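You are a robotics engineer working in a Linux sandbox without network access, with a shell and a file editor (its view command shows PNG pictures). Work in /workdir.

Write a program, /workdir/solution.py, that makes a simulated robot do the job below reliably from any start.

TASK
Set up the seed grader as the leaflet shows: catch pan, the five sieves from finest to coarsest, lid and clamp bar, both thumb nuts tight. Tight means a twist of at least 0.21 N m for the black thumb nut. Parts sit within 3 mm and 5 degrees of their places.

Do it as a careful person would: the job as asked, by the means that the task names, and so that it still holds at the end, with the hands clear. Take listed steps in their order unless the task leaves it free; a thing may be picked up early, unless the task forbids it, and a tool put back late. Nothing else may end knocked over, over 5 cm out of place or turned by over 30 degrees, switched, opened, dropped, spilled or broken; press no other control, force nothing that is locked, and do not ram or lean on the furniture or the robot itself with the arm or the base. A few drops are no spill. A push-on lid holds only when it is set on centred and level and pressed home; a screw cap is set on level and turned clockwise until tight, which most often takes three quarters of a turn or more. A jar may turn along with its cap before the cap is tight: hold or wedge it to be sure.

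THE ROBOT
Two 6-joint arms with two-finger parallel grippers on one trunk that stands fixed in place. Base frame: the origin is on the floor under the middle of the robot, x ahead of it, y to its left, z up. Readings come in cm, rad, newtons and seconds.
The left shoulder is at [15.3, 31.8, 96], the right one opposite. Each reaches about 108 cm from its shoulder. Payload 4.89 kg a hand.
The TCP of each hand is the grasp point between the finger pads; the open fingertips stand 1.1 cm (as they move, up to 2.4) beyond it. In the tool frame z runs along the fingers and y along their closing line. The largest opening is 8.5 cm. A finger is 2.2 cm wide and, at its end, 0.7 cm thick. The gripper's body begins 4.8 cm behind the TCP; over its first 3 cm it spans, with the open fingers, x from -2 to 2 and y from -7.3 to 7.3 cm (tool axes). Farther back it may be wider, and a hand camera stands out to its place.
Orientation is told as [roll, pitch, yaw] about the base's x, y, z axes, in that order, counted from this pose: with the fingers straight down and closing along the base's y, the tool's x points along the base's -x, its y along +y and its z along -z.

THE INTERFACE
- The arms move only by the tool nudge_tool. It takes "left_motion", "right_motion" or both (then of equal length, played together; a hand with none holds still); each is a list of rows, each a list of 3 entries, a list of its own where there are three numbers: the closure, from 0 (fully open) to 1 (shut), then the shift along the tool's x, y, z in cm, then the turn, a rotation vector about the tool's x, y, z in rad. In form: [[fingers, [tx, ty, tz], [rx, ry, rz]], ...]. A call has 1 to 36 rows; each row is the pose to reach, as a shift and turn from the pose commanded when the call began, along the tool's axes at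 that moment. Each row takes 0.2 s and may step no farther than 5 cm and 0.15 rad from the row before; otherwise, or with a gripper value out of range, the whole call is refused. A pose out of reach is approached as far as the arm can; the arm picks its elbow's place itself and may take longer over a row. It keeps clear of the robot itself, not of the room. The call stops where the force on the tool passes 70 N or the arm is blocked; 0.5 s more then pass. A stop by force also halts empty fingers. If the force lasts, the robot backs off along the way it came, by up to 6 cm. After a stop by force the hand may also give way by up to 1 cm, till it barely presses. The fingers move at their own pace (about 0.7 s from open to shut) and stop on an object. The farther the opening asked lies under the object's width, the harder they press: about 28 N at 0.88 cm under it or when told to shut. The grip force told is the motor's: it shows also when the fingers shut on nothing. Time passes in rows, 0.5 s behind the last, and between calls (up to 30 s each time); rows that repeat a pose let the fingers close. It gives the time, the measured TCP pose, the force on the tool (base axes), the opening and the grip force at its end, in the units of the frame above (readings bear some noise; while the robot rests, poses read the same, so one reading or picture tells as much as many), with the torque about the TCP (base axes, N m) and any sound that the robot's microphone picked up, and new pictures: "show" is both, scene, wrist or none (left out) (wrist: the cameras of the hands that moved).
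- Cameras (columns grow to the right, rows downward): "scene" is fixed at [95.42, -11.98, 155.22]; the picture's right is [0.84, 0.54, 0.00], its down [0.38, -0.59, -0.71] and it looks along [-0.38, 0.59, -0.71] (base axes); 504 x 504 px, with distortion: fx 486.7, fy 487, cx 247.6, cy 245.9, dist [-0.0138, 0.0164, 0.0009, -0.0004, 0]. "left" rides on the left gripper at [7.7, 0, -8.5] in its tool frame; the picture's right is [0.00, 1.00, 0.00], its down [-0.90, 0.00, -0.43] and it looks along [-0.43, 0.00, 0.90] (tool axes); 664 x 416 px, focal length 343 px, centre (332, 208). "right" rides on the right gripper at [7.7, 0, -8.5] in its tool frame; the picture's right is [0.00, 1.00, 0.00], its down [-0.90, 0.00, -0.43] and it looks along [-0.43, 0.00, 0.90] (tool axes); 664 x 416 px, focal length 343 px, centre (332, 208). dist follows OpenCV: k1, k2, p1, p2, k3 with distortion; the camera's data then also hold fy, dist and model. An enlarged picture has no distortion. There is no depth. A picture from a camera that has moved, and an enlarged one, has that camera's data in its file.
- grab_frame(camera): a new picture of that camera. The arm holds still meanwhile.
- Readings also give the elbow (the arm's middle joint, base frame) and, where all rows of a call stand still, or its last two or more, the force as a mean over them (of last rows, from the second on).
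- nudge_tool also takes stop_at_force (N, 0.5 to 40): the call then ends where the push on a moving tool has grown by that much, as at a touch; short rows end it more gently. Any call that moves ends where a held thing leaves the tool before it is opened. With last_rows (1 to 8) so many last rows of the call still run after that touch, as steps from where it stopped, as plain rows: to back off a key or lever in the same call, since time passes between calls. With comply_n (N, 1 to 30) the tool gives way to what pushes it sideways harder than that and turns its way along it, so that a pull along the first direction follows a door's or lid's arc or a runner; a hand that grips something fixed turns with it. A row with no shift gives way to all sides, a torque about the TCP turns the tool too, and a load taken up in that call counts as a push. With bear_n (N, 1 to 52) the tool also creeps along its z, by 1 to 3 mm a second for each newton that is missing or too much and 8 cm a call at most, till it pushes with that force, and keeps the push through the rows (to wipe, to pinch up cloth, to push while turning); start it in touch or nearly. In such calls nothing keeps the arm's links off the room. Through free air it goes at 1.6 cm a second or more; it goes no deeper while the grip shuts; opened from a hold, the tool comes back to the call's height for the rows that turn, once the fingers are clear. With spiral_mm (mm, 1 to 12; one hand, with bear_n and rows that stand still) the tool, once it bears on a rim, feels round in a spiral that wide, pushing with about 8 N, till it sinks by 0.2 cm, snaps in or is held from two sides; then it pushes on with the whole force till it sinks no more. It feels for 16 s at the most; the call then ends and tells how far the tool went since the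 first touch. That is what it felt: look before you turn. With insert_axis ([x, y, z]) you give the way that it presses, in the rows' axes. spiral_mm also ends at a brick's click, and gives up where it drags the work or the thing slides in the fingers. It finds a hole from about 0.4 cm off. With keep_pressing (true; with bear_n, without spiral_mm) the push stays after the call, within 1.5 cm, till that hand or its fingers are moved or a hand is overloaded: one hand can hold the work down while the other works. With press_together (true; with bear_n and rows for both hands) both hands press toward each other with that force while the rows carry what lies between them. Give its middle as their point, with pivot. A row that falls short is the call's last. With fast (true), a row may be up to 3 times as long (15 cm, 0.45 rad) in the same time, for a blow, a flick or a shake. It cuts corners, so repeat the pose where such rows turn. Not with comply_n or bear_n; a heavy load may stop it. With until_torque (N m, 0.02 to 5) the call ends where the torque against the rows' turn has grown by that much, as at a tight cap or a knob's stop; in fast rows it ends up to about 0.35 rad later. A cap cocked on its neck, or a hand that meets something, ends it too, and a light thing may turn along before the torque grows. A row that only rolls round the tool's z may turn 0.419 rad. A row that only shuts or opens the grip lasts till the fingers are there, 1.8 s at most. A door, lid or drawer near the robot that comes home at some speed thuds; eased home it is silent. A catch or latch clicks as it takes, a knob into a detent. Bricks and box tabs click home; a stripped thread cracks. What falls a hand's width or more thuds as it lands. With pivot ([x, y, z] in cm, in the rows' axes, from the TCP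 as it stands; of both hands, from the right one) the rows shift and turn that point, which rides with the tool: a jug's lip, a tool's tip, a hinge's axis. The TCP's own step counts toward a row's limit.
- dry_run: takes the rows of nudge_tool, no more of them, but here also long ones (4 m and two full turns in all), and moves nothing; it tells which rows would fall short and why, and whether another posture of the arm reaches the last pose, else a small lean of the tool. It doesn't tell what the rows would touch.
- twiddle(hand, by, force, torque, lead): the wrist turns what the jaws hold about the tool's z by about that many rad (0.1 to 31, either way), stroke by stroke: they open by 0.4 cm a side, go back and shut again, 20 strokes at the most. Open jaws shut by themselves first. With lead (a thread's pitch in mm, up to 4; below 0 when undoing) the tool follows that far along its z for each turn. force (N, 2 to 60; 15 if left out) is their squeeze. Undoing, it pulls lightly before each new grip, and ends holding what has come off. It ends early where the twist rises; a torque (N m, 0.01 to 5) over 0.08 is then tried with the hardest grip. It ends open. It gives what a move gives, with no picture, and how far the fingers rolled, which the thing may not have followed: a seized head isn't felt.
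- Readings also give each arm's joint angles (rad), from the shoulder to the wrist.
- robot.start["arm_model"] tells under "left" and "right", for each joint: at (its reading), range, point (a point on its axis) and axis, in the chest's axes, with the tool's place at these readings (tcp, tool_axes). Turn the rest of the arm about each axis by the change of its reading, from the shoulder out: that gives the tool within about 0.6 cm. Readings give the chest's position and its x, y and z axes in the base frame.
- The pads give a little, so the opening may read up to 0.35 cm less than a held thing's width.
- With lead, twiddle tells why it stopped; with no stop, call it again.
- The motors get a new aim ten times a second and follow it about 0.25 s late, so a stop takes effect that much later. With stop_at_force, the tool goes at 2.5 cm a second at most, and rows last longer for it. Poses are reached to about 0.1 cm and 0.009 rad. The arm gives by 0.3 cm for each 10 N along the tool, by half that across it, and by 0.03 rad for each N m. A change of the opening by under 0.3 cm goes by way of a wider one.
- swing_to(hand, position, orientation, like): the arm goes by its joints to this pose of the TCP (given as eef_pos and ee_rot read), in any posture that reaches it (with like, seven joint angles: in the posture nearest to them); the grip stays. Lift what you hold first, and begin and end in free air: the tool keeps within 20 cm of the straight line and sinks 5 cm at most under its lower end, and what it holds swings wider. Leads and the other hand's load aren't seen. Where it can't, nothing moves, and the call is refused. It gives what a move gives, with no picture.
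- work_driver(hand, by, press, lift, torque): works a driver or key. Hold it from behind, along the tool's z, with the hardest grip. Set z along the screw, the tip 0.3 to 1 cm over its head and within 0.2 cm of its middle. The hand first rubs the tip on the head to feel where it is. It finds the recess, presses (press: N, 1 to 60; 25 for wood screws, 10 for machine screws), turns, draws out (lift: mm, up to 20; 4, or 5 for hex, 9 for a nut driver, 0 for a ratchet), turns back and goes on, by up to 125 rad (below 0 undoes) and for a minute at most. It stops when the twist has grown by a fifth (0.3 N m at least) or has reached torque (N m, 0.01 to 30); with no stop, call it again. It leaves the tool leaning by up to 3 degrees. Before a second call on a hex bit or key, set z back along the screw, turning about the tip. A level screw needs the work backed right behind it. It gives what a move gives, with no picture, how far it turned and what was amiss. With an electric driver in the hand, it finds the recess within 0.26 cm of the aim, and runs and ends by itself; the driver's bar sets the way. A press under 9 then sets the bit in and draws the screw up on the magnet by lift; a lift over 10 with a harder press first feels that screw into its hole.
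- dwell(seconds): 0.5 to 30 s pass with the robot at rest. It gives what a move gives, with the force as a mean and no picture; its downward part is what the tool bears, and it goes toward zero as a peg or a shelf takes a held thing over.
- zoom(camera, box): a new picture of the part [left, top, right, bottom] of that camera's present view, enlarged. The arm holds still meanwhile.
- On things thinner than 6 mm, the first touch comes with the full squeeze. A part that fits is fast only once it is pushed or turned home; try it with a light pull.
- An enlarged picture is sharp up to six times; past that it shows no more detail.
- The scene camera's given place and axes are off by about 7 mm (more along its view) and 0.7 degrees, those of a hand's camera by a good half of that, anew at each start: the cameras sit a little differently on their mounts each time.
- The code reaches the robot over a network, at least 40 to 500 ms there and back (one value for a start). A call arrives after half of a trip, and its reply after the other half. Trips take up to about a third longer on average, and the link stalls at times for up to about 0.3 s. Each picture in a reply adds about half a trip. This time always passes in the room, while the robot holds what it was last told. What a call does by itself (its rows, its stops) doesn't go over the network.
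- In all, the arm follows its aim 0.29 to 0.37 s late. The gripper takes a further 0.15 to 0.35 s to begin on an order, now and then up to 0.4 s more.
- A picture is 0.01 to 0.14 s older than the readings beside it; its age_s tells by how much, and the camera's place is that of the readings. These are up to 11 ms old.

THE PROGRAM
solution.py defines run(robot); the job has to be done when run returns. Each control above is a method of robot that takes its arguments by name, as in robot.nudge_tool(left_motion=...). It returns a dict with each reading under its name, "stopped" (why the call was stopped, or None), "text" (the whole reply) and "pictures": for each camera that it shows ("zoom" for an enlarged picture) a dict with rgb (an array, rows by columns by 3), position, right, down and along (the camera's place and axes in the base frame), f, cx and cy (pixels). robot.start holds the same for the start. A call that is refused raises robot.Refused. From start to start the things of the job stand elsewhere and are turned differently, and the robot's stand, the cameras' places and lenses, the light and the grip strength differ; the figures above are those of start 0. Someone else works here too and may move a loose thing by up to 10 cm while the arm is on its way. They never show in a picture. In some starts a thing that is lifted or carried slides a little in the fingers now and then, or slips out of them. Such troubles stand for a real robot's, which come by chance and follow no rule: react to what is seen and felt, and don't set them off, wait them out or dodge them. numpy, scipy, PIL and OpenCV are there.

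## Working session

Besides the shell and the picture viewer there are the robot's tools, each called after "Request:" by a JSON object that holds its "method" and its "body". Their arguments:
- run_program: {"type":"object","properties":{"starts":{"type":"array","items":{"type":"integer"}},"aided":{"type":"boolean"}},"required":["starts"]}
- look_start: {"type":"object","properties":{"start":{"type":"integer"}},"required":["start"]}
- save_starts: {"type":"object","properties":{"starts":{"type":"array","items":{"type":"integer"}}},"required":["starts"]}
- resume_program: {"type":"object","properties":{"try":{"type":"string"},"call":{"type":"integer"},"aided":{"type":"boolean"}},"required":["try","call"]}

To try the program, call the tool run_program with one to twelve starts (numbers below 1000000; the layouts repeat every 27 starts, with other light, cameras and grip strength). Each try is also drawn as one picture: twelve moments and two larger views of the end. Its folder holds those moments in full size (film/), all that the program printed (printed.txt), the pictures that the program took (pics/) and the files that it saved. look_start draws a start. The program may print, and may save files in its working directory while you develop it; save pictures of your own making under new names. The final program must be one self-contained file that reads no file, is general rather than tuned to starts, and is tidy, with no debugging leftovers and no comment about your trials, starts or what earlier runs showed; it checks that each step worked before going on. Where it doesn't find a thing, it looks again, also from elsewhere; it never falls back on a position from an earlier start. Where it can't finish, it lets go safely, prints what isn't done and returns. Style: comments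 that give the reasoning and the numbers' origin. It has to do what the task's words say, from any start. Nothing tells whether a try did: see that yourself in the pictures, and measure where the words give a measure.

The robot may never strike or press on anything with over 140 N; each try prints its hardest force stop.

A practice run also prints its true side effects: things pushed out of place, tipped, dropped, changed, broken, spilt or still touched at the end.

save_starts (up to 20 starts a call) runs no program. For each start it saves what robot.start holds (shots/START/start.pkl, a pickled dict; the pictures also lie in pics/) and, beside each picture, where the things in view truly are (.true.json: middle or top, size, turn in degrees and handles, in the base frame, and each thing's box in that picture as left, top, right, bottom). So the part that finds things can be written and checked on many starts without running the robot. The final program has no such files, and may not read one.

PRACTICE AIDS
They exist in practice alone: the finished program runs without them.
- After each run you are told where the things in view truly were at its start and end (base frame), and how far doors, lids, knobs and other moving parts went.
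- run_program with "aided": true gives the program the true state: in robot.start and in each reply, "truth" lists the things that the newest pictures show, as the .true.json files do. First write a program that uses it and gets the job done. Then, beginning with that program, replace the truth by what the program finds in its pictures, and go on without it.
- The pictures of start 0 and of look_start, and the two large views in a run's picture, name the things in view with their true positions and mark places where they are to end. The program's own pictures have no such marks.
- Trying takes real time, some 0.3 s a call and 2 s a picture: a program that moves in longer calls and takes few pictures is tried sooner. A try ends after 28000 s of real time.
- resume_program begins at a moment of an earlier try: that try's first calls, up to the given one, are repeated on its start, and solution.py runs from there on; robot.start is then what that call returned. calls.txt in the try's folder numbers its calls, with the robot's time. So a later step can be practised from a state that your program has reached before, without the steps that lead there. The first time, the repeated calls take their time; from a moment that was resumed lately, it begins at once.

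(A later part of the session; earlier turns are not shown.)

```bash
cd /workdir; cat src/80_job.py
```

```text
# ------------------------------------------------------------------------------------------
# The job
# ------------------------------------------------------------------------------------------
TOUCH = 4.0                     # a push that tells of contact; the readings' noise is under 1 N
BUMP = 7.0                      # a push that ends a move on which nothing should be met
SEATED = 0.28                   # a part that isn't home stands 0.6 cm or more too high
LEAD = 0.125 / (2 * np.pi)      # cm to the rad, of the rods' M8 thread
TIGHT = 0.21                    # N m, as the task asks
CHATTER = 0.11                  # N m by which the wrist's readings scatter on a tight nut
PATIENCE = 6                    # mishaps with one part before the job is given up


def trial_offset(count, spacing, turnable):
    """A change of pose to feel for a hole: a sunflower spiral covers the ground evenly."""
    radius = spacing * np.sqrt(count)
    turn = turnable * min(radius, 0.12) / ROD_OFFSET * np.sin(1.7 * count)
    return np.append(radius * heading(2.4 * count), (0, 0, turn))


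def axis_of_turn(before, after):
    """The point (x, y) about which the hand has swung from one pose to the other.

    A nut gripped off its middle leads the hand round its rod.  A short swing says little about
    that; the 0.3 then keeps the answer near the hand.
    """
    swing = np.exp(1j * (after[5] - before[5]))
    arm = complex(*(after - before)[:2]) * np.conj(swing - 1) / (abs(swing - 1) ** 2 + 0.3)
    return after[:2] - ((arm * swing).real, (arm * swing).imag)


def surely_tight(twists):
    """Whether the mean of the last twists tops what is asked by more than chance would give."""
    return any(len(twists) >= count
               and np.mean(twists[-count:]) > TIGHT + 2.2 * CHATTER / np.sqrt(count)
               for count in (6, 12, 24))


class Job:
    def __init__(self, robot):
        self.robot = robot
        self.hands = {side: Hand(robot, side) for side in SIDES}
        self.bench = Bench()
        self.eyes = Eyes(robot, self.hands, self.bench)
        self.sides = []             # the hands whose cameras have been measured well
        self.lost = {}              # name: where a missing part was last known to be
        self.tight = set()          # the nuts that have been felt to be tight

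    def travel(self, hand, goal):
        """Takes the hand to a pose: quickly in the open, with care near things.

        A load is looked at after each leg.  If it has slid, the way ends there with False.
        """
        room, tool = self.bench.room(), hand.balls()

        def clearance(poses):
            return room.clearance(hand.side, poses, tool)

        def along_leg(corner):
            return clearance(np.vstack([hand.aim, between(hand.aim, corner, 0.7, 0.04)]))

        def toll(points):
            return self.bench.carrying_toll(points) if hand.load else 1.0

        goal = np.append(goal[:5], posture(hand.side, goal).yaw)
        direct = along_leg(goal)
        if norm((goal - hand.aim) * POSE_WEIGHTS) < 4 and direct.min() > 0.8 * min(direct[[0, -1]]):
            corners = [goal]
        else:
            leaving, arriving = way_out(clearance, hand.aim), way_out(clearance, goal)
            way = leaving and arriving and find_way(hand.side, clearance, leaving[-1],
                                                    arriving[-1], toll)
            if not way:
                raise Trouble(f'the {hand.side} hand finds no free way to {goal[:3].round(1)}')
            corners = leaving[1:] + way + arriving[-2::-1]
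        for corner in corners:
            start = hand.aim
            if along_leg(corner).min() > FREE - 0.2:
                hand.glide(corner)
            elif hand.creep(corner, BUMP):
                hand.creep(start, BUMP)
                raise Trouble(f'the {hand.side} hand touched something on its way')
            if hand.load and self.eyes.load_has_slid(hand):
                return False
        return True

    def park(self, sides=SIDES):
        for side in sides:
            if norm(self.hands[side].aim - parking(side)) > 1:
                self.travel(self.hands[side], parking(side))

    def use(self, side):
        """Gives that hand, with the other one out of its way."""
        self.park([other for other in SIDES if other != side])
        return self.hands[side]

    def views_of(self, side, target, distance, lowest, count):
        """Takes the hand from one viewpoint to the next, giving its view from each."""
        poses = viewpoints(self.bench.room(), side, target, distance, lowest, count)
        for pose in sorted(poses, key=lambda pose: abs(pose[5] - self.hands[side].aim[5])):
            self.travel(self.use(side), pose)
            yield self.eyes.view(side)

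    def views_round(self, target, distance, lowest, count):
        """Views of a place from several sides, by the nearer hand and then by the other."""
        for side in sorted(self.sides, key=lambda side: norm(self.hands[side].aim[:3] - target)):
            yield from self.views_of(side, target, distance, lowest, count)

    def survey(self):
        """Looks the bench over with all cameras, finds the things and measures the mounts.

        Views from far and near and from all sides tell a shifted camera from a turned one.  A
        hand that can't get near the stand lacks them, and is left out of the work.
        """
        bench, views, found = self.bench, [], []

        def look(more):
            count = len(views)
            for view in more:
                views.append(view)
                found.extend(identify(view))
            stands = best_agreed([seen for what, seen in found if what == 'stand'])
            if stands:
                bench.stand = place_of(stands[0])
            return len(views) - count

        self.park()
        middle = spot_in_view(self.eyes.view('scene'))[0]
        look(self.eyes.scene_views())
        self.sides = []
        for side in sorted(SIDES, key=lambda side: norm(shoulder(side) - middle)):
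            self.hands[side].fingers(FULL_GAP)
            middle = bench.stand.at if bench.stand else middle
            ahead = unit(middle * (1, 1, 0))
            for way in (1, -1):
                target = middle - 8 * ahead + way * 18 * SIDES[side] * np.cross(UP, ahead)
                look(self.views_of(side, target, 48, ROD_TOP + 10, 1))
            if bench.stand and look(self.views_of(side, bench.stand.at + 19 * UP, 21,
                                                  ROD_TOP + 6, 3)):
                self.sides.append(side)
        if not self.sides or 'stand' not in dict(found):
            raise Trouble('the stand is nowhere to be seen within reach')
        self.eyes.take_stock(views, found)

    def look_again(self):
        """Looks what has become of the things after a mishap."""
        self.park()
        for view in self.eyes.scene_views():
            self.eyes.notice(view)
        if self.bench.fitted:
            self.inspect(list(self.bench.fitted)[-1])

    def search(self, name):
        """Looks for a part round where it was last, then over the whole bench."""
        def views():
            if name in self.lost:
                yield from self.views_round(np.append(self.lost[name][:2], TABLE), 32,
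                                            CRUISE + 6, 3)
            self.park()
            yield from self.eyes.scene_views()
            for target in self.bench.stand.at + 25 * heading(np.arange(7) * 2 * np.pi / 7):
                yield from self.views_round(target, 42, ROD_TOP + 6, 1)

        if not any(name in self.eyes.notice(view) for view in views()):
            raise Trouble(f'the {name} is nowhere to be seen')

    def approach(self, name, relay_cost):
        """Brings a hand over the part, once more if it finds that the part has been moved."""
        bench = self.bench
        for _ in range(6):
            if name not in bench.loose:
                self.search(name)
            grip, spot = bench.plan(name, self.sides, relay_cost)
            hand, place = self.use(grip.side), bench.loose[name]
            site = bench.site_for(name, spot)
            pose = bench.site_on_bench(name, place).pose(grip, site.pose(grip, hand.aim[5])[5])
            self.travel(hand, shifted(pose, LOOK_LIFT * UP))
            hand.fingers(open_gap(site.shape))
            if name not in self.eyes.notice(self.eyes.view(hand.side)):
                self.lost[name] = bench.loose.pop(name).at
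            elif norm(bench.loose[name].at - place.at) < 0.7:
                return grip, spot, bench.site_on_bench(name, bench.loose[name]).pose(grip, pose[5])
        raise Trouble(f'the {name} is never where it was last seen')

    def shut_on(self, hand, name, pose):
        """Lowers the open fingers round the part and shuts them; tells whether they have it."""
        width, above = shape_of(name).width, shifted(pose, LOOK_LIFT * UP)
        if norm((above - hand.aim) * POSE_WEIGHTS) > 0.3:
            self.travel(hand, above)
        if hand.creep(pose, TOUCH):
            return False
        hand.fingers(width - 1)
        return abs(hand.gap - width) < 0.35

    def grasp(self, hand, name, pose):
        """Takes the part and lifts it."""
        if (self.shut_on(hand, name, pose)
                and self.eyes.take_in_hand(hand, name, self.bench.loose[name])):
            self.lost[name] = self.bench.loose.pop(name).at
        else:
            hand.fingers(open_gap(shape_of(name)))
        if hand.creep(shifted(pose, LOOK_LIFT * UP), BUMP):
            raise Trouble(f'the hand caught on something as it rose from the {name}\'s place')
        if not hand.load:
            raise Trouble(f'the fingers did not get round the {name}')

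    def drag(self, hand, name, pose, spot):
        """Draws the part along the bench to the spot; the next look shows if it came along."""
        held = (self.shut_on(hand, name, pose)
                and not hand.creep(shifted(pose, spot.at - self.bench.loose[name].at), BUMP))
        hand.fingers(open_gap(shape_of(name)))
        hand.creep(shifted(hand.aim, LOOK_LIFT * UP), BUMP)
        if not held:
            raise Trouble(f'the {name} could not be drawn into the open')

    def set_down(self, hand, site):
        """Carries the load to its site and lets it go there, once it has gone all the way down."""
        for _ in range(10):
            self.eyes.load_has_slid(hand)
            home = hand.bringing(site.place.at, site.pose(hand.grip(), hand.aim[5])[5])
            if (self.travel(hand, shifted(home, site.lifts[1] * UP))
                    and self.feel_home(hand, home, site.depth)):
                return self.let_go(hand)
        raise Trouble(f'the {hand.load.name} keeps sliding in the fingers')

    def feel_home(self, hand, home, depth):
        """Lowers the load to `home`, where it sits `depth` deep in a rim or on a rod.

        The bar's holes leave less play than the arm's error, so where the load stands up, it is
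        lifted a little and tried close by.  Rubbing it about would drag the stand along.  If it
        has slid in the fingers meanwhile, it is taken up again, and the answer is False.
        """
        name, start = hand.load.name, hand.aim
        middle, spacing, count = home, 0.075, 0
        hand.creep(shifted(home, (depth + HOVER / 2) * UP), TOUCH, 0.25)
        for _ in range(90):
            hand.creep_to_height(home[2] - 0.4, TOUCH, 0.12)
            height = hand.pose[2] - home[2]
            if abs(height) < SEATED:
                return True
            if self.eyes.load_has_slid(hand):
                hand.creep_to_height(start[2], 2 * BUMP)
                return False
            if not 0 < height < depth + 0.4:
                break
            count = count % 20 + 1
            if height < depth - 0.4:    # it has gone in part of the way: go on finely from here
                middle, spacing, count, depth = hand.aim, 0.025, 1, height
            trial = middle + trial_offset(count, spacing, shape_of(name) is BAR)
            trial[2] = hand.aim[2] + 0.3
            hand.creep(trial, TOUCH, 0.12)
            # Where the rods push back, the middle lies that way, by as much as the arm gives.
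            middle = middle + (*0.02 * hand.read('force')[:2], 0, 0, 0, 0.03 * hand.twist())
            hand.ease()
        hand.creep_to_height(start[2], 2 * BUMP)
        raise Trouble(f'the {name} stops {height:.1f} cm above its place')

    def let_go(self, hand):
        shape, hand.load = shape_of(hand.load.name), None
        hand.ease()
        hand.fingers(open_gap(shape))

    def put_back(self, hand):
        """Puts the load on the bench, so that it can be taken anew."""
        name = hand.load.name
        sites = [self.bench.site_on_bench(name, spot) for spot in self.bench.free_spots(name)]
        if not sites:
            raise Trouble(f'there is no room to put the {name} down')
        site = max(sites, key=lambda site: site.rate([hand.grip()])[0]
                   - 0.01 * norm(site.place.at - hand.aim[:3]))
        self.set_down(hand, site)
        self.bench.loose[name] = site.place

    def inspect(self, name):
        """Looks whether a part is on its seat, now that the fingers have left it."""
        bench = self.bench
        for view in self.views_round(bench.seat(name).at, 21, ROD_TOP + 6, 4):
            if self.eyes.off_its_seat(view, name) is not None:
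                return
        self.miss(name)

    def miss(self, name):
        self.lost[name] = self.bench.seat(name).at
        del self.bench.fitted[name]
        self.tight.discard(name)
        raise Trouble(f'the {name} is not where it was put')

    def fit_part(self, name):
        """Takes a part to its seat, by way of spots on the bench if it has to be held anew."""
        bench = self.bench
        for relay_cost in (0.25, 0.6, 1.0, 2.0):
            grip, spot, pose = self.approach(name, relay_cost)
            hand = self.hands[grip.side]
            if grip.cant:
                self.drag(hand, name, pose, spot)
            else:
                self.grasp(hand, name, pose)
                self.set_down(hand, bench.site_for(name, spot))
            if spot is None:
                bench.fitted[name] = PARTS[name].level
                return self.inspect(name)
            bench.loose[name] = spot
        raise Trouble(f'no grip on the {name} suits its seat')

    def tighten(self, name):
        """Runs a nut down its thread, stroke by stroke, till the wrist feels that it is tight.

        The hand has to lean to reach the rods, so it can't just roll: it swings round the rod.
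        """
        bench, site = self.bench, self.bench.site_on_stand(name)
        grips = grips_for(NUT, self.sides)
        grip = grips[site.rate(grips).argmax()]
        hand, (start, angle), twists = self.use(grip.side), site.stroke(grip), []
        self.travel(hand, shifted(start, site.lifts[1] * UP))
        hand.fingers(open_gap(NUT))
        while bench.fitted[name] > NUT_HOME - 0.35 and len(twists) < 60:
            if hand.creep(start, BUMP, 0.2, 0.12):
                raise Trouble(f'the open fingers touched something at the {name}')
            hand.fingers(0)
            if abs(hand.gap - NUT.width) > 0.35:
                hand.fingers(open_gap(NUT))
                self.miss(name)
            hand.ease()
            # 0.06 cm down is a push of 2 N, which makes the thread take.
            held, begin = hand.pose, np.append(hand.aim[:2], start[2:]) - (0, 0, 0.06, 0, 0, 0)
            end = begin - (0, 0, LEAD * angle, 0, 0, angle)
            stiff = hand.play(between(begin, end, 1, 0.1), until_torque=0.25)
            sunk, axis = LEAD * (held[5] - hand.pose[5]), axis_of_turn(held, hand.pose)
            bench.fitted[name] -= sunk
            start = np.array([*axis, start[2] - sunk, *start[3:]])
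            # The twist builds up over half a radian, and can only be read at rest.
            for _ in range(min(int((hand.aim[5] - end[5]) / 0.05), 12) if stiff else 0):
                if not surely_tight(twists):
                    hand.play([hand.aim - (0, 0, 0, 0, 0, 0.05)] * 4)
                    twists.append(hand.twist())
            hand.fingers(open_gap(NUT))
            if surely_tight(twists):
                if bench.fitted[name] > NUT_HOME + SEATED:
                    raise Trouble(f'the {name} jams before it is down on the bar')
                self.tight.add(name)
                return self.inspect(name)
        raise Trouble(f'the {name} does not get tight')

    def steps_left(self):
        return ([(self.fit_part, name) for name in PARTS if name not in self.bench.fitted]
                + [(self.tighten, name) for name in NUTS if name not in self.tight])

    def work(self):
        """Goes through the steps.  After a mishap the bench is looked over afresh."""
        for side, hand in self.hands.items():
            hand.glide(parking(side))
        mishaps = 0
        while self.steps_left() and mishaps < PATIENCE:
            try:
                for hand in self.hands.values():
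                    if hand.load:
                        self.put_back(hand)
                if not self.eyes.mounts or (mishaps == 3 and not self.bench.fitted):
                    self.survey()
                elif mishaps:
                    self.look_again()
                step, name = self.steps_left()[0]
                step(name)
                mishaps = 0
            except (Trouble, self.robot.Refused) as trouble:
                print(f'Mishap: {trouble}.')
                mishaps += 1
                if isinstance(trouble, Slip):
                    self.lost[trouble.name] = trouble.at

    def leave(self):
        """Stands down whatever is still held, clears the hands and says how far the job got."""
        for side, hand in self.hands.items():
            try:
                if hand.load:
                    hand.creep_to_height(TABLE, TOUCH)
                    self.let_go(hand)
                self.park([side])
            except (Trouble, self.robot.Refused) as trouble:
                print(f'Mishap: {trouble}.')
                hand.creep_to_height(parking(side)[2], BUMP)
        for step, name in self.steps_left():
            print(f'Not done: the {name} is not {"tight" if step == self.tighten else "in place"}.')
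        if not self.steps_left():
            print('The grader is set up and both nuts are tight.')


def run(robot):
    job = Job(robot)
    try:
        job.work()
    finally:
        job.leave()
```

```bash
cd /workdir; cat dev/debug.py dev/lib.py dev/mock.py dev/ed.py dev/show.sh; ls runs | tail -30; free -m; nproc
```

```text
# ---- development wrapper ----
import time, json, traceback, functools
np.set_printoptions(precision=2, suppress=True, linewidth=200)
_L = open('dbg.txt', 'w'); _T = {}; _J = [None]; _S = []
def _p(*a): print(_J[0].robot._n - 1, *a, file=_L, flush=True)
def _wrap(cls, name, after):
    f = getattr(cls, name)
    def g(self, *a, **k):
        r = f(self, *a, **k); after(self, r, *a, **k); return r
    setattr(cls, name, g)
def _play(h, r, poses, **o):
    l = h.reply
    extra = [x for x in l['text'].split('\n') if x and not x.startswith(('left_', 'right_', 'chest', 'time_s', 'left joints', 'right joints', 'stop', 'hardest'))]
    _p('   ', h.side[0], 't', l['time_s'], len(poses), h.pose, 'e', (h.pose - h.aim)[:3], 'F', h.read('force'), 'T', h.read('wrist_torque'), 'g', h.gap, o or '', (r or '')[:110], extra or '')
_op = Hand.play
def _play2(h, poses, **o):
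    try: return _op(h, poses, **o)
    finally: _play(h, h.reply['stopped'], poses, **o)
Hand.play = _play2
_V = []
def _view(e, v, camera, box=None):
    _V.append(dict(truth=_T.get('last'), n=e.robot._n - 1, cam=camera, zoom=bool(box), poses={k: h.pose.tolist() for k, h in e.hands.items()}, gaps={k: h.gap for k, h in e.hands.items()},
                   mount=e.mounts.get(camera, np.zeros(6)).tolist(), load={k: h.load and [h.load.name, h.load.at.tolist(), h.load.axes.tolist()] for k, h in e.hands.items()},
                   stand=e.bench.stand and [*e.bench.stand.at, e.bench.stand.yaw], fitted=list(e.bench.fitted), loose={n: [*p.at, p.yaw] for n, p in e.bench.loose.items()}))
    json.dump(_V, open('views.json', 'w'), default=float)
_wrap(Eyes, 'view', _view)
def _stock(e, r, views, found):
    b = e.bench
    _p('STOCK', len(views), 'stand', b.stand.at, np.degrees(b.stand.yaw).round(2), {k: np.append(m[:3], np.degrees(m[3:])) for k, m in e.mounts.items()})
    _p('   ', {n: p.at[:2] for n, p in b.loose.items()}); _p('    leaflet', [(c, a[:, 0], np.array(h)) for c, a, h in b.tall])
    _S.append('stock %d %s %.1f' % (len(b.loose), b.stand.at[:2], np.degrees(b.stand.yaw)))
_wrap(Eyes, 'take_stock', _stock)
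_wrap(Eyes, 'notice', lambda e, r, v: _p('notice', {n: e.bench.loose[n].at[:2] for n in r}))
def _true(name, near):
    c = [t for t in _T['last'] if kind(name) in t['name'] and ('lid' in t['name']) == (name == 'lid')]
    return min(c, key=lambda t: norm(np.array(t['centre']) - near)) if c else None
_om = Eyes.load_has_slid
def _ml(e, h):
    a, A = h.load_at(h.pose); _F.clear()
    try: r = _om(e, h); return r
    finally:
        b, B = h.load_at(h.pose); Y = turned(h.aim[5] * UP); t = _true(h.load.name, b)
        if norm(a - b) > 1e-6: _S.append('slid%.2f' % norm(a - b))
        _p('LOAD', h.load.name, (b - a) @ Y, np.degrees(Rotation.from_matrix(B @ A.T).as_rotvec() @ Y)[1].round(1), 'sup', np.array([f.support if f else -1 for f in _F]), 'TRUE-est', t and ((np.array(t['centre']) - b - B[:, 2] * shape_of(h.load.name).height / 2) @ Y, t['tilt']))
Eyes.load_has_slid = _ml
_F = []; _ofit = fit
def fit(*a):
    r = _ofit(*a); _F.append(r); del _F[:-4]; return r
_wrap(Eyes, 'take_in_hand', lambda e, r, h, n, p: _p('TAKE', n, r, _F[-1] and (_F[-1].at - p.at, round(_F[-1].support, 2))))
_oseat = Eyes.off_its_seat
def _seat(e, v, n):
    b = e.bench; old = b.stand; _F.clear(); r = _oseat(e, v, n); f, s = _F[-2:]
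    t = _true(n, b.seat(n).at); ts = _true('stand', b.stand.at)
    if b.stand is not old: _S.append('stand%.2f' % norm(b.stand.at - old.at))
    _p('SEAT', n, r and round(r, 2), f and (f.at - b.seat(n).at, round(f.support, 2)), 'true', t and np.array(t['centre']) - b.seat(n).at - shape_of(n).height / 2 * UP, t and t['tilt'],
       'stand', s and ((s.at - old.at)[:2], np.degrees(wrap(place_of(s).yaw - old.yaw)).round(1), round(s.support, 2)), 'true', ts and (np.array(ts['centre'][:2]) - old.at[:2], round(wrap(ts['yaw'] - np.degrees(old.yaw), 180), 1)))
    return r
Eyes.off_its_seat = _seat
_ofh = Job.feel_home
def _fh(j, h, home, depth):
    n0, name = j.robot._n, h.load.name
    try: return _ofh(j, h, home, depth)
    finally:
        _p('HOME', name, depth, j.robot._n - n0, h.pose - home)
        if j.robot._n - n0 > 2: _S.append('(%d)' % (j.robot._n - n0))
Job.feel_home = _fh
_ost = surely_tight
def surely_tight(t): _T['tw'] = t; return _ost(t)
_ot = Job.tighten
def _ti(j, name):
    _p('TIGHTEN', name)
    try: _ot(j, name)
    finally: _S.append('T%.2f/%d' % (j.bench.fitted.get(name, 0), len(_T.get('tw', [])))); _p('TWISTS', np.array(_T.get('tw', [])))
Job.tighten = _ti
def _plan(b, r, name, *a):
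    _p('PLAN', name, r[0].side, round(np.degrees(r[0].pitch)), r[0].offset, r[0].cant, r[1]); _S.append('%s:%s%d%s' % (name[:3], r[0].side[0], round(np.degrees(r[0].pitch)), '~' if r[0].cant else '*' if r[1] else ''))
_wrap(Bench, 'plan', _plan)
_oi = Job.__init__
def _init(j, robot): _J[0] = j; _oi(j, robot)
Job.__init__ = _init
def _tr(t, *a): t.args = a; _p('TROUBLE', *a); _S.append('!')
Trouble.__init__ = _tr
_run = run
def run(robot):
    for nm in ('grab_frame', 'zoom'):
        def g(f=getattr(robot, nm), **k):
            r = f(**k); _T['last'] = [{q: t.get(q) for q in ('name', 'centre', 'yaw', 'tilt', 'foot_top_z')} for t in r.get('truth', [])]; return r
        setattr(robot, nm, g)
    try: _run(robot)
    except Exception: _p(traceback.format_exc()); print(traceback.format_exc()[-150:])
    print(*_S, '| fitted', len(_J[0].bench.fitted), 'cpu', round(time.process_time()))
import os; os.environ['OMP_NUM_THREADS']=os.environ['OPENBLAS_NUM_THREADS']='1'
import sys; sys.path.insert(0,'/workdir/dev')
from data import *
import time,pickle
exec(''.join(open(f).read() for f in sorted(glob.glob('/workdir/src/*.py'))))
def body_of(poses,gaps):
    out=[]
    for k in SIDES:
        c,r=robot_balls(k,np.array(poses[k]),gripper_balls(round(min(gaps[k],8.5),1))); out.append(np.column_stack([c[0],r]))
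    return np.vstack(out)
def view_of(l,mount=np.zeros(6)): return View(l['cam'],pic(l['file']),body_of(l['poses'],l['gaps']),mount)
def things(T):
    out={}
    for t in sorted(T,key=lambda t:t['centre'][1]):
        n=t['name']; p=Place(np.array([*t['centre'][:2],TABLE]),np.radians(t['yaw']))
        if 'lid' in n: n='lid'
        if 'nut' in n: n='second nut' if 'first nut' in out else 'first nut'
        if 'stand' in n: n='stand'
        if n in PARTS or n=='stand': out[n]=p
    return out
def shp(n): return STAND if n=='stand' else PARTS[n].shape
def draw(view,sights,k=2):
    im=cv2.resize(view.rgb.astype(np.uint8),None,fx=k,fy=k,interpolation=cv2.INTER_CUBIC)
    for n,s in sights:
        for p in s.pixels: cv2.circle(im,tuple(int(round(x)) for x in (p+.5)*k-.5),1,(255,0,255),-1)
        cv2.putText(im,'%s %.2f'%(n[:6],s.support),tuple(int(x*k) for x in view.project(s.at)),0,0.5,(0,255,255),2)
    return im
def logged(d):
    L=json.load(open(d+'/views.json'))
    fs=sorted([f for f in glob.glob(d+'/pics/*.png') if '/000_' not in f],key=lambda f:int(os.path.basename(f).split('_')[0]))
    if len(fs)!=len(L): print('count',d,len(fs),len(L)); L=L[:len(fs)]
    for l,f in zip(L,fs):
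        l['file']=f; l['d']=d
        ld=l['load'].get(l['cam']); l['held']=None
        if ld:
            p=np.array(l['poses'][l['cam']]); l['held']=(ld[0],p[:3]+tool_axes(p)@ld[1],tool_axes(p)@np.array(ld[2]),p)
    return L
def lview(l): return view_of(l,np.array(l['mount']))
def overlay(view,shape,at,axes,k=1,im=None,col=(255,0,255)):
    if im is None: im=cv2.resize(view.rgb.astype(np.uint8),None,fx=k,fy=k,interpolation=cv2.INTER_CUBIC)
    for p in trace(view,shape,at,axes)[1]: cv2.circle(im,tuple(int(round(x)) for x in (p+.5)*k-.5),1,col,-1)
    return im
np.set_printoptions(precision=2,suppress=True,linewidth=200)
def bench_of(l):
    b=Bench(); b.stand=Place(np.array(l['stand'][:3]),l['stand'][3]); b.loose={n:Place(np.array(p[:3]),p[3]) for n,p in l['loose'].items()}
    b.fitted={n:PARTS[n].level for n in l['fitted']}; b.area=np.array([[0,-100],[200,-100],[200,100],[0,100.]]); return b
def tool_of(l):
    ld=l['load'][l['cam']]; sh=shp(ld[0]); return np.vstack([gripper_balls(sh.width),part_balls(sh,np.array(ld[1]),np.array(ld[2]))])
def true_bench(s):
    T={}
    for f in glob.glob(f'/workdir/shots/{s}/pics/*.true.json'):
        j=json.load(open(f))
        for t in (j if isinstance(j,list) else j['things']): T[(t['name'],tuple(t['centre']))]=t
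    P=things(list(T.values())); b=Bench(); b.stand=P.pop('stand'); b.loose=P; return b
from lib import *
import sys,io,contextlib
from common import load
class Rf(Exception): pass
class R: Refused=Rf
def play(s,poses,**k):
    J=s.J; poses=np.array(poses); why=None
    st=np.diff(np.vstack([s.aim,poses]),axis=0)
    A=tool_axes(np.vstack([s.aim,poses])); rot=norm(Rotation.from_matrix(A[:-1].transpose(0,2,1)@A[1:]).as_rotvec()).max()
    assert norm(st[:,:3]).max()<5 and rot<0.15,(norm(st[:,:3]).max(),rot)
    a=posture(s.side,poses)
    if a.spare.min()<0.15 or abs(a.roll).max()>3.02: J.out.append('REACH(%.2f,%.2f)'%(a.spare.min(),abs(a.roll).max()))
    dt=0.7+(np.maximum(0.2,norm(st[:,:3])/2.5).sum() if 'stop_at_force' in k else 0.2*len(poses)); J.t+=dt
    if s.load: J.top=max(J.top,poses[:,2].max()-s.grip().height); J.tl+=dt
    if 'until_torque' in k:
        n=J.steps_left()[0][1]
        if J.bench.fitted[n]<NUT_HOME+0.02: poses=poses[:2]; why='torque'
    s.aim=poses[-1].copy(); return why
Hand.play=play
Hand.pose=property(lambda s:s.aim.copy() if hasattr(s,'aim') else np.concatenate([s.read('eef_pos'),s.read('ee_rot')]))
Hand.gap=property(lambda s:3.2 if s.opening==0 else s.opening+1)
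Hand.ease=lambda s:None
Hand.twist=lambda s:0.4
def fh(j,h,home,depth): h.creep(home,4,0.12); return True
Job.feel_home=fh
Eyes.view=lambda *a,**k:None
Eyes.notice=lambda e,v:list(e.bench.loose)
def tih(e,h,n,p): h.note_load(n,p.at,turned(h.aim[5]*UP)); return True
Eyes.take_in_hand=tih
Eyes.load_has_slid=lambda e,h:False
Eyes.off_its_seat=lambda e,v,n:0.0
_pd=Bench.plan_drag
def pd(b,n,g,l):
    r=_pd(b,n,g,l); print('DRAG',n,b.loose[n],r); return r
Bench.plan_drag=pd
for s in map(int,sys.argv[1:]):
    r=R(); r.start=load(s); J=Job(r); t=time.time(); J.t=J.tl=0; J.out=[]
    b=true_bench(s); b.widen_area(); J.bench=J.eyes.bench=b
    for k,h in J.hands.items(): h.J=J; h.glide(parking(k))
    J.sides=[k for k in SIDES if viewpoints(b.room(),k,b.stand.at+19*UP,21,ROD_TOP+6,3)]
    try:
        while J.steps_left():
            st,n=J.steps_left()[0]
            if st==J.fit_part and n not in b.loose: b.fitted[n]=PARTS[n].level; J.out.append('-'); continue
            J.top=0; J.tl=0; st(n)
            if J.top: J.out.append('%s%.0f/%.0fs'%(n[:3],J.top-PARTS[n].level,J.tl))
        J.park()
    except Trouble as e: print('FAIL',n,repr(e)[:300])
    print(s,'cpu %.0f t %.0f'%(time.time()-t,J.t),*J.out,flush=True)
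def sub(path, old, new):
    s = open(path).read()
    assert s.count(old) == 1, (path, old, s.count(old))
    open(path, 'w').write(s.replace(old, new))
def subrange(path, start, end, new):
    s = open(path).read()
    assert s.count(start) == 1, (path, start, s.count(start))
    i = s.index(start); j = s.index(end, i) if end else len(s)
    open(path, 'w').write(s[:i] + new + s[j:])
#!/bin/sh
# show.sh RUN FROM TO [width]
awk -v a=$2 -v b=$3 '$1>=a && $1<=b' /workdir/runs/$1/dbg.txt | sed "s/array//g; s/np.float..//g; s/{'stop_at_force': \([0-9]*\).0}/saf\1/; s/  */ /g; s/\[ /[/g; s/ (right hand)//; s/ (left hand)//" | cut -c1-${4:-165}
019_start2
020_start0
020_start1
020_start16
021_start1
021_start12
021_start16
021_start2
021_start3
021_start5
022_start1
023_start3
024_start3
025_start1
025_start12
025_start2
025_start5
026_start1
027_start10
027_start12
027_start13
027_start16
027_start18
027_start19
027_start2
027_start20
027_start25
027_start3
027_start5
027_start7
               total        used        free      shared  buff/cache   available
Mem:            3984         297        3570          13         342        3687
Swap:              0           0           0
2
```

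```bash
cd /workdir; grep -h TWISTS runs/027_*/dbg.txt | cut -c1-500; ls runs/027_start18; tail -5 runs/027_start18/printed.txt; tail -3 runs/027_start18/dbg.txt
```

```text
381 TWISTS [ 0.23  0.25  0.1   0.09  0.2   0.11  0.02 -0.06  0.07  0.14  0.05  0.21  0.29  0.24  0.18  0.09  0.02  0.21  0.37  0.47  0.5   0.48]
455 TWISTS [0.14 0.12 0.16 0.29 0.2  0.44 0.55 0.27]
425 TWISTS [0.22 0.24 0.36 0.24 0.36 0.54]
550 TWISTS [0.14 0.24 0.24 0.12 0.15 0.16 0.13 0.03 0.19 0.33 0.28 0.23 0.25 0.24 0.16 0.1  0.08 0.17 0.37 0.48 0.24 0.5  0.43]
433 TWISTS [0.14 0.09 0.13 0.19 0.17 0.17 0.27 0.28 0.42 0.42 0.43]
533 TWISTS [0.11 0.11 0.19 0.34 0.35 0.35 0.48 0.34]
784 TWISTS [ 0.22  0.2   0.27  0.33  0.28  0.37  0.31  0.22  0.23  0.19  0.15  0.21  0.2   0.39  0.27  0.21  0.19  0.19  0.24  0.09  0.07  0.09  0.03  0.25  0.2   0.33  0.35  0.24  0.26  0.22  0.11  0.23  0.15
879 TWISTS [ 0.26  0.17  0.18  0.05 -0.05  0.25  0.44  0.35  0.23  0.22  0.21  0.11  0.25  0.22  0.13  0.15 -0.02  0.21  0.38  0.32  0.23  0.22  0.28  0.2   0.28  0.23  0.09  0.21  0.15 -0.05  0.27  0.26  0.34
933 TWISTS [0.24 0.27 0.16 0.13 0.16 0.03 0.08 0.26 0.41 0.4  0.16 0.25 0.31 0.29 0.22 0.16 0.14 0.08 0.   0.15 0.35 0.35 0.31 0.23 0.34 0.3 ]
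1026 TWISTS [ 0.16  0.3   0.12  0.12  0.11  0.07  0.1   0.07 -0.06  0.14  0.19  0.18  0.24  0.38  0.45  0.31  0.3 ]
306 TWISTS []
393 TWISTS [0.19 0.16 0.29 0.31 0.24 0.29 0.45 0.56]
474 TWISTS [0.12 0.16 0.19 0.2  0.25 0.12 0.38 0.51 0.51]
516 TWISTS [ 0.19  0.23  0.24  0.29  0.37  0.21  0.32  0.22  0.15  0.2   0.12  0.06  0.25  0.22  0.25  0.18  0.18  0.09  0.07  0.07  0.26  0.3   0.33  0.23  0.33  0.3   0.22  0.23  0.18  0.2   0.15  0.1  -0.01
526 TWISTS []
564 TWISTS [ 0.01  0.04  0.04  0.04  0.02  0.03 -0.01  0.05  0.06  0.05  0.06  0.04]
calls.txt
dbg.txt
film
film.png
pics
printed.txt
solution.py
views.json
36     l t 116.7 18 [ 58.59   2.05 118.69   0.     0.31  -2.83] e [-0.02 -0.03  0.03] F [-0.5  0.1  0.2] T [ 0.02 -0.02  0.01] g 8.51   
38     l t 128.6 52 [ 73.04  18.71 109.32   0.     0.54   1.2 ] e [-0.03  0.    0.02] F [-0.3  0.1  0.4] T [0.02 0.   0.03] g 8.51   
39     l t 132.1 14 [ 89.     0.84 105.17   0.     0.52   1.75] e [-0.09 -0.07 -0.03] F [-0.1 -0.1  0.3] T [0.02 0.01 0.01] g 8.51   
```

```bash
cd /workdir; grep -n -E "TIGHTEN|TROUBLE|PLAN" runs/027_start7/dbg.txt | cut -c1-170; 
```

```text
27:39 PLAN catch pan left 0 0.0 0.0 Place(at=array([74.4 ,  7.19, 74.  ]), yaw=0.0)
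43:53 PLAN catch pan right 0 0.0 0.0 None
70:78 PLAN blue sieve right 0 0.0 0.0 None
100:106 PLAN green sieve left -4 0.0 0.0 Place(at=array([74.4 ,  7.19, 74.  ]), yaw=0.0)
116:120 PLAN green sieve right 0 0.0 0.0 None
141:143 PLAN yellow sieve right -2 0.0 0.0 None
166:166 PLAN orange sieve left 0 0.0 0.0 Place(at=array([79.4 , 10.19, 74.  ]), yaw=0.0)
182:180 PLAN orange sieve right -4 0.0 0.0 None
206:203 PLAN red sieve right -6 0.0 0.0 None
227:222 PLAN lid right -8 0.0 0.0 None
249:242 PLAN clamp bar right 35 0.0 0.0 None
282:273 PLAN first nut left -30 0.0 -0.21 Place(at=array([97.43,  3.16, 74.  ]), yaw=np.float64(8.447007034819348e-05))
294:284 TROUBLE the first nut could not be drawn into the open
303:293 PLAN first nut left -30 0.0 -0.21 Place(at=array([97.51,  5.11, 74.  ]), yaw=np.float64(0.0))
315:304 TROUBLE the first nut could not be drawn into the open
325:313 PLAN first nut left -30 0.0 -0.21 Place(at=array([97.42,  6.19, 74.  ]), yaw=np.float64(0.0))
336:324 PLAN first nut left 25 0.0 0.0 None
361:348 PLAN second nut right -6 0.0 0.0 None
384:369 TIGHTEN first nut
534:516 TIGHTEN second nut
545:526 TROUBLE the open fingers touched something at the second nut
549:528 TROUBLE the right hand touched something on its way
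563:541 TIGHTEN second nut
587:564 TROUBLE the second nut is not where it was put
622:597 TROUBLE the first nut is not where it was put
652:627 TROUBLE the clamp bar is not where it was put
681:657 TROUBLE the lid is not where it was put
```

```bash
cd /workdir; dev/show.sh 027_start7 273 326 200
```

```text
273 SEAT clamp bar 0.03 (([0.02, 0.03, 0. ]), (0.77)) true [-0.08 0.05 0. ] 0 stand (([0.02, 0.03]), (-0.4), (0.77)) true (([-0.08, -0.05]), (0.3))
273 PLAN first nut left -30 0.0 -0.21 Place(at=([97.43, 3.16, 74. ]), yaw=(8.447007034819348e-05))
274 r t 680.6 29 [44.12 -42.05 111.94 0. -0. -0. ] e [0.12 -0.05 -0.06] F [-0.7 -0.2 0.1] T [0.02 -0.01 -0.02] g 4.03 
275 l t 687.6 31 [88.49 13.78 91.09 -0.16 -0.52 -0.48] e [0.09 -0.03 0.13] F [0.1 0.9 0.2] T [-0.02 -0.02 -0.01] g 8.52 
276 l t 690.5 11 [98.92 0.61 83.73 -0.24 -0.51 -0.54] e [0.06 0.11 0.14] F [-0.1 0.5 -0.1] T [0.02 0.01 -0.01] g 8.52 
277 l t 692.9 8 [97.99 -2.26 83.63 -0.24 -0.51 -0.54] e [0.16 0.06 0.04] F [0. 0.2 0.6] T [-0.01 0.02 0. ] g 8.52 saf7 
278 l t 694.4 1 [98. -2.25 83.64 -0.24 -0.51 -0.54] e [0.09 0.04 0.03] F [-0.4 0.3 -0.5] T [-0.01 -0.01 0.02] g 4.65 
279 notice {'first nut': ([97.42, -2.81])}
280 l t 699.0 17 [97.94 -2.34 77.15 -0.24 -0.51 -0.54] e [0.12 -0.05 0.06] F [0.7 0.2 0.5] T [0. 0.01 -0.02] g 4.65 saf4 
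281 l t 700.6 1 [97.94 -2.33 77.17 -0.24 -0.51 -0.54] e [0.06 -0.01 0.05] F [0.6 -0.3 -0.2] T [-0.02 -0.01 0.01] g 3.27 
282 l t 702.5 15 [97.91 -0.49 77.34 -0.25 -0.51 -0.54] e [0.04 0. 0.23] F [-0.5 2.4 2.6] T [0.07 0.01 -0.01] g 3.07 saf7 stopped in row 7: the force on the tool changed by as much as was asked; the co
283 l t 704.3 1 [97.91 -0.51 77.33 -0.24 -0.51 -0.54] e [0.04 -0.02 0.22] F [0. 0.1 0.2] T [0.01 -0.01 0. ] g 4.57 
284 l t 708.4 17 [97.96 -0.62 83.65 -0.24 -0.51 -0.54] e [0.09 -0.13 0.04] F [0.4 -0.1 1.2] T [0.01 0.02 0.03] g 4.57 saf7 
284 TROUBLE the first nut could not be drawn into the open
285 l t 709.6 2 [97.96 -0.19 83.66 -0.24 -0.51 -0.6 ] e [0.07 -0.1 0.01] F [0. 0. -0.6] T [0. 0.01 0.01] g 4.57 
287 l t 719.1 40 [44.05 42.06 111.8 -0. -0.01 -0. ] e [0.05 0.06 -0.2 ] F [-0.1 0.2 -0.6] T [-0.07 0.01 -0.01] g 4.57 
291 notice {'first nut': ([97.52, -0.89])}
291 notice {'first nut': ([97.51, -0.89])}
291 notice {'second nut': ([82.21, -20.8 ])}
291 notice {}
292 r t 730.2 30 [85.94 -6.59 108.12 0. -0.26 -0.35] e [0.12 -0.07 -0.03] F [0.4 0.3 0.3] T [0.04 -0.02 0. ] g 4.03 
293 SEAT clamp bar 0.08 (([-0.06, 0.05, 0. ]), (0.76)) true [-0.08 0.05 0. ] 0 stand (([-0.06, 0.05]), (-0.4), (0.76)) true (([-0.08, -0.05]), (0.3))
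293 PLAN first nut left -30 0.0 -0.21 Place(at=([97.51, 5.11, 74. ]), yaw=(0.0))
294 r t 737.3 30 [44.01 -42.03 111.89 -0. -0. 0. ] e [0.01 -0.03 -0.11] F [0. -0.7 -0.2] T [-0.01 0.01 -0.01] g 4.03 
295 l t 744.3 31 [88.3 13.6 90.95 -0.16 -0.51 -0.3 ] e [-0.06 -0.06 -0.05] F [0.4 -0.2 0. ] T [-0.01 -0.01 0. ] g 4.57 
296 l t 747.2 11 [98.79 0.14 83.54 -0.24 -0.5 -0.27] e [-0.01 -0.13 -0.1 ] F [-0.3 -0.6 -0.8] T [0.01 0.01 0. ] g 4.57 
297 l t 748.4 2 [97.76 -0.27 83.46 -0.25 -0.51 -0.27] e [0. 0.01 -0.13] F [-0.6 0. -0.3] T [0.01 0. -0.01] g 4.57 
298 l t 749.3 1 [97.77 -0.27 83.47 -0.25 -0.51 -0.27] e [0.01 0.01 -0.12] F [-0.8 0.2 0. ] T [0.04 0. 0. ] g 4.57 
299 notice {'first nut': ([97.51, -0.86])}
300 l t 754.0 17 [97.81 -0.28 77.1 -0.25 -0.51 -0.27] e [0.05 -0.03 0.01] F [-0.5 -1.3 -0.3] T [-0.01 0. -0.02] g 4.57 saf4 
301 l t 755.5 1 [97.8 -0.28 77.2 -0.25 -0.51 -0.27] e [0.02 -0.02 0.11] F [0.4 -0.7 2.3] T [0.03 -0.03 -0.01] g 3.29 
302 l t 757.1 15 [97.72 0.54 77.33 -0.25 -0.51 -0.26] e [-0.06 -0. 0.24] F [-0.9 2.4 3.4] T [0.12 0.01 -0.01] g 3.2 saf7 stopped in row 5: the force on the tool changed by as much as was asked; the co
303 l t 758.4 1 [97.77 0.43 77.13 -0.24 -0.51 -0.27] e [-0.01 -0.11 0.04] F [0. 0.7 0.5] T [0. -0.03 0. ] g 4.58 
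304 l t 762.6 17 [97.74 0.56 83.55 -0.24 -0.51 -0.27] e [-0.04 0.02 -0.04] F [-0.6 0.2 -0.1] T [-0.02 0. -0.01] g 4.6 saf7 
304 TROUBLE the first nut could not be drawn into the open
305 l t 763.7 2 [98.13 0.97 83.52 -0.24 -0.51 -0.27] e [-0.02 -0.04 -0.05] F [-0.8 -1. 1. ] T [0.03 0. 0. ] g 4.55 
306 l t 766.9 12 [82.87 11.52 90.45 -0.19 -0.44 -0.83] e [-0.09 -0.05 -0.05] F [-1.3 0.6 1. ] T [0.03 0.05 0.01] g 4.55 
307 l t 773.6 30 [43.84 41.8 111.92 0. -0. 0. ] e [-0.16 -0.2 -0.08] F [-0.3 0.4 -0.1] T [0.02 0. -0.06] g 4.55 
311 notice {'first nut': ([97.43, 0.18])}
311 notice {'first nut': ([97.42, 0.19])}
311 notice {'second nut': ([82.21, -20.8 ])}
311 notice {}
312 r t 784.9 30 [85.86 -6.59 108.02 -0. -0.26 -0.34] e [0.04 -0.07 -0.13] F [0.6 -0.9 0.3] T [-0.05 -0.01 -0.02] g 4.03 
313 SEAT clamp bar 0.05 (([-0.02, 0.05, 0. ]), (0.75)) true [-0.08 0.05 0. ] 0 stand (([-0.02, 0.05]), (-0.4), (0.75)) true (([-0.08, -0.05]), (0.3))
313 PLAN first nut left -30 0.0 -0.21 Place(at=([97.42, 6.19, 74. ]), yaw=(0.0))
314 r t 792.0 30 [44.03 -41.99 111.9 -0. -0.01 -0. ] e [0.03 0.01 -0.1 ] F [0.5 -0.6 0.1] T [-0.03 -0.03 0.02] g 4.03 
316 l t 801.9 40 [98.28 1.09 83.58 -0.24 -0.48 -0.29] e [-0.04 0.01 -0.02] F [0.3 -0.4 -0.7] T [-0.01 -0.01 -0.01] g 4.55 
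317 l t 803.2 3 [97.6 0.82 83.59 -0.24 -0.51 -0.16] e [-0. -0. 0.] F [-0.2 0.3 -0.6] T [0.01 0.01 -0.02] g 4.55 
318 l t 804.1 1 [97.57 0.79 83.55 -0.24 -0.51 -0.16] e [-0.03 -0.03 -0.04] F [0.1 0.3 0.4] T [0.01 -0.01 0.02] g 4.55 
319 notice {'first nut': ([97.41, 0.23])}
320 l t 808.8 17 [97.58 0.81 77.03 -0.24 -0.51 -0.16] e [-0.01 -0.05 -0.06] F [0.9 0.6 -0.7] T [0.02 -0.01 -0.01] g 4.55 saf4 
321 l t 810.1 1 [97.57 0.81 77.05 -0.24 -0.51 -0.16] e [-0.02 -0.03 -0.01] F [0.1 -0.3 0.2] T [-0.01 -0.02 0. ] g 3.36 
322 l t 813.9 15 [97.6 6.91 77.07 -0.24 -0.51 -0.16] e [-0. 0.09 -0.02] F [0.2 0.8 0.8] T [-0.02 0.04 -0.01] g 3.36 saf7 
323 l t 815.2 1 [97.6 6.91 77.07 -0.24 -0.51 -0.16] e [-0. 0.04 -0.01] F [-0.2 -0.2 -0.4] T [0.01 0. -0.02] g 4.68 
324 l t 819.4 17 [97.55 6.77 83.59 -0.24 -0.51 -0.16] e [-0.05 -0.1 0.01] F [-1.1 -0.9 0.1] T [0.01 -0.01 -0.01] g 4.68 saf7 
324 PLAN first nut left 25 0.0 0.0 None
325 l t 821.2 5 [92.27 8.14 82.99 -0.23 -0.32 -0.07] e [0.02 0.07 -0.01] F [-0.4 0.7 -0.1] T [0.05 -0.03 0.02] g 4.68 
```

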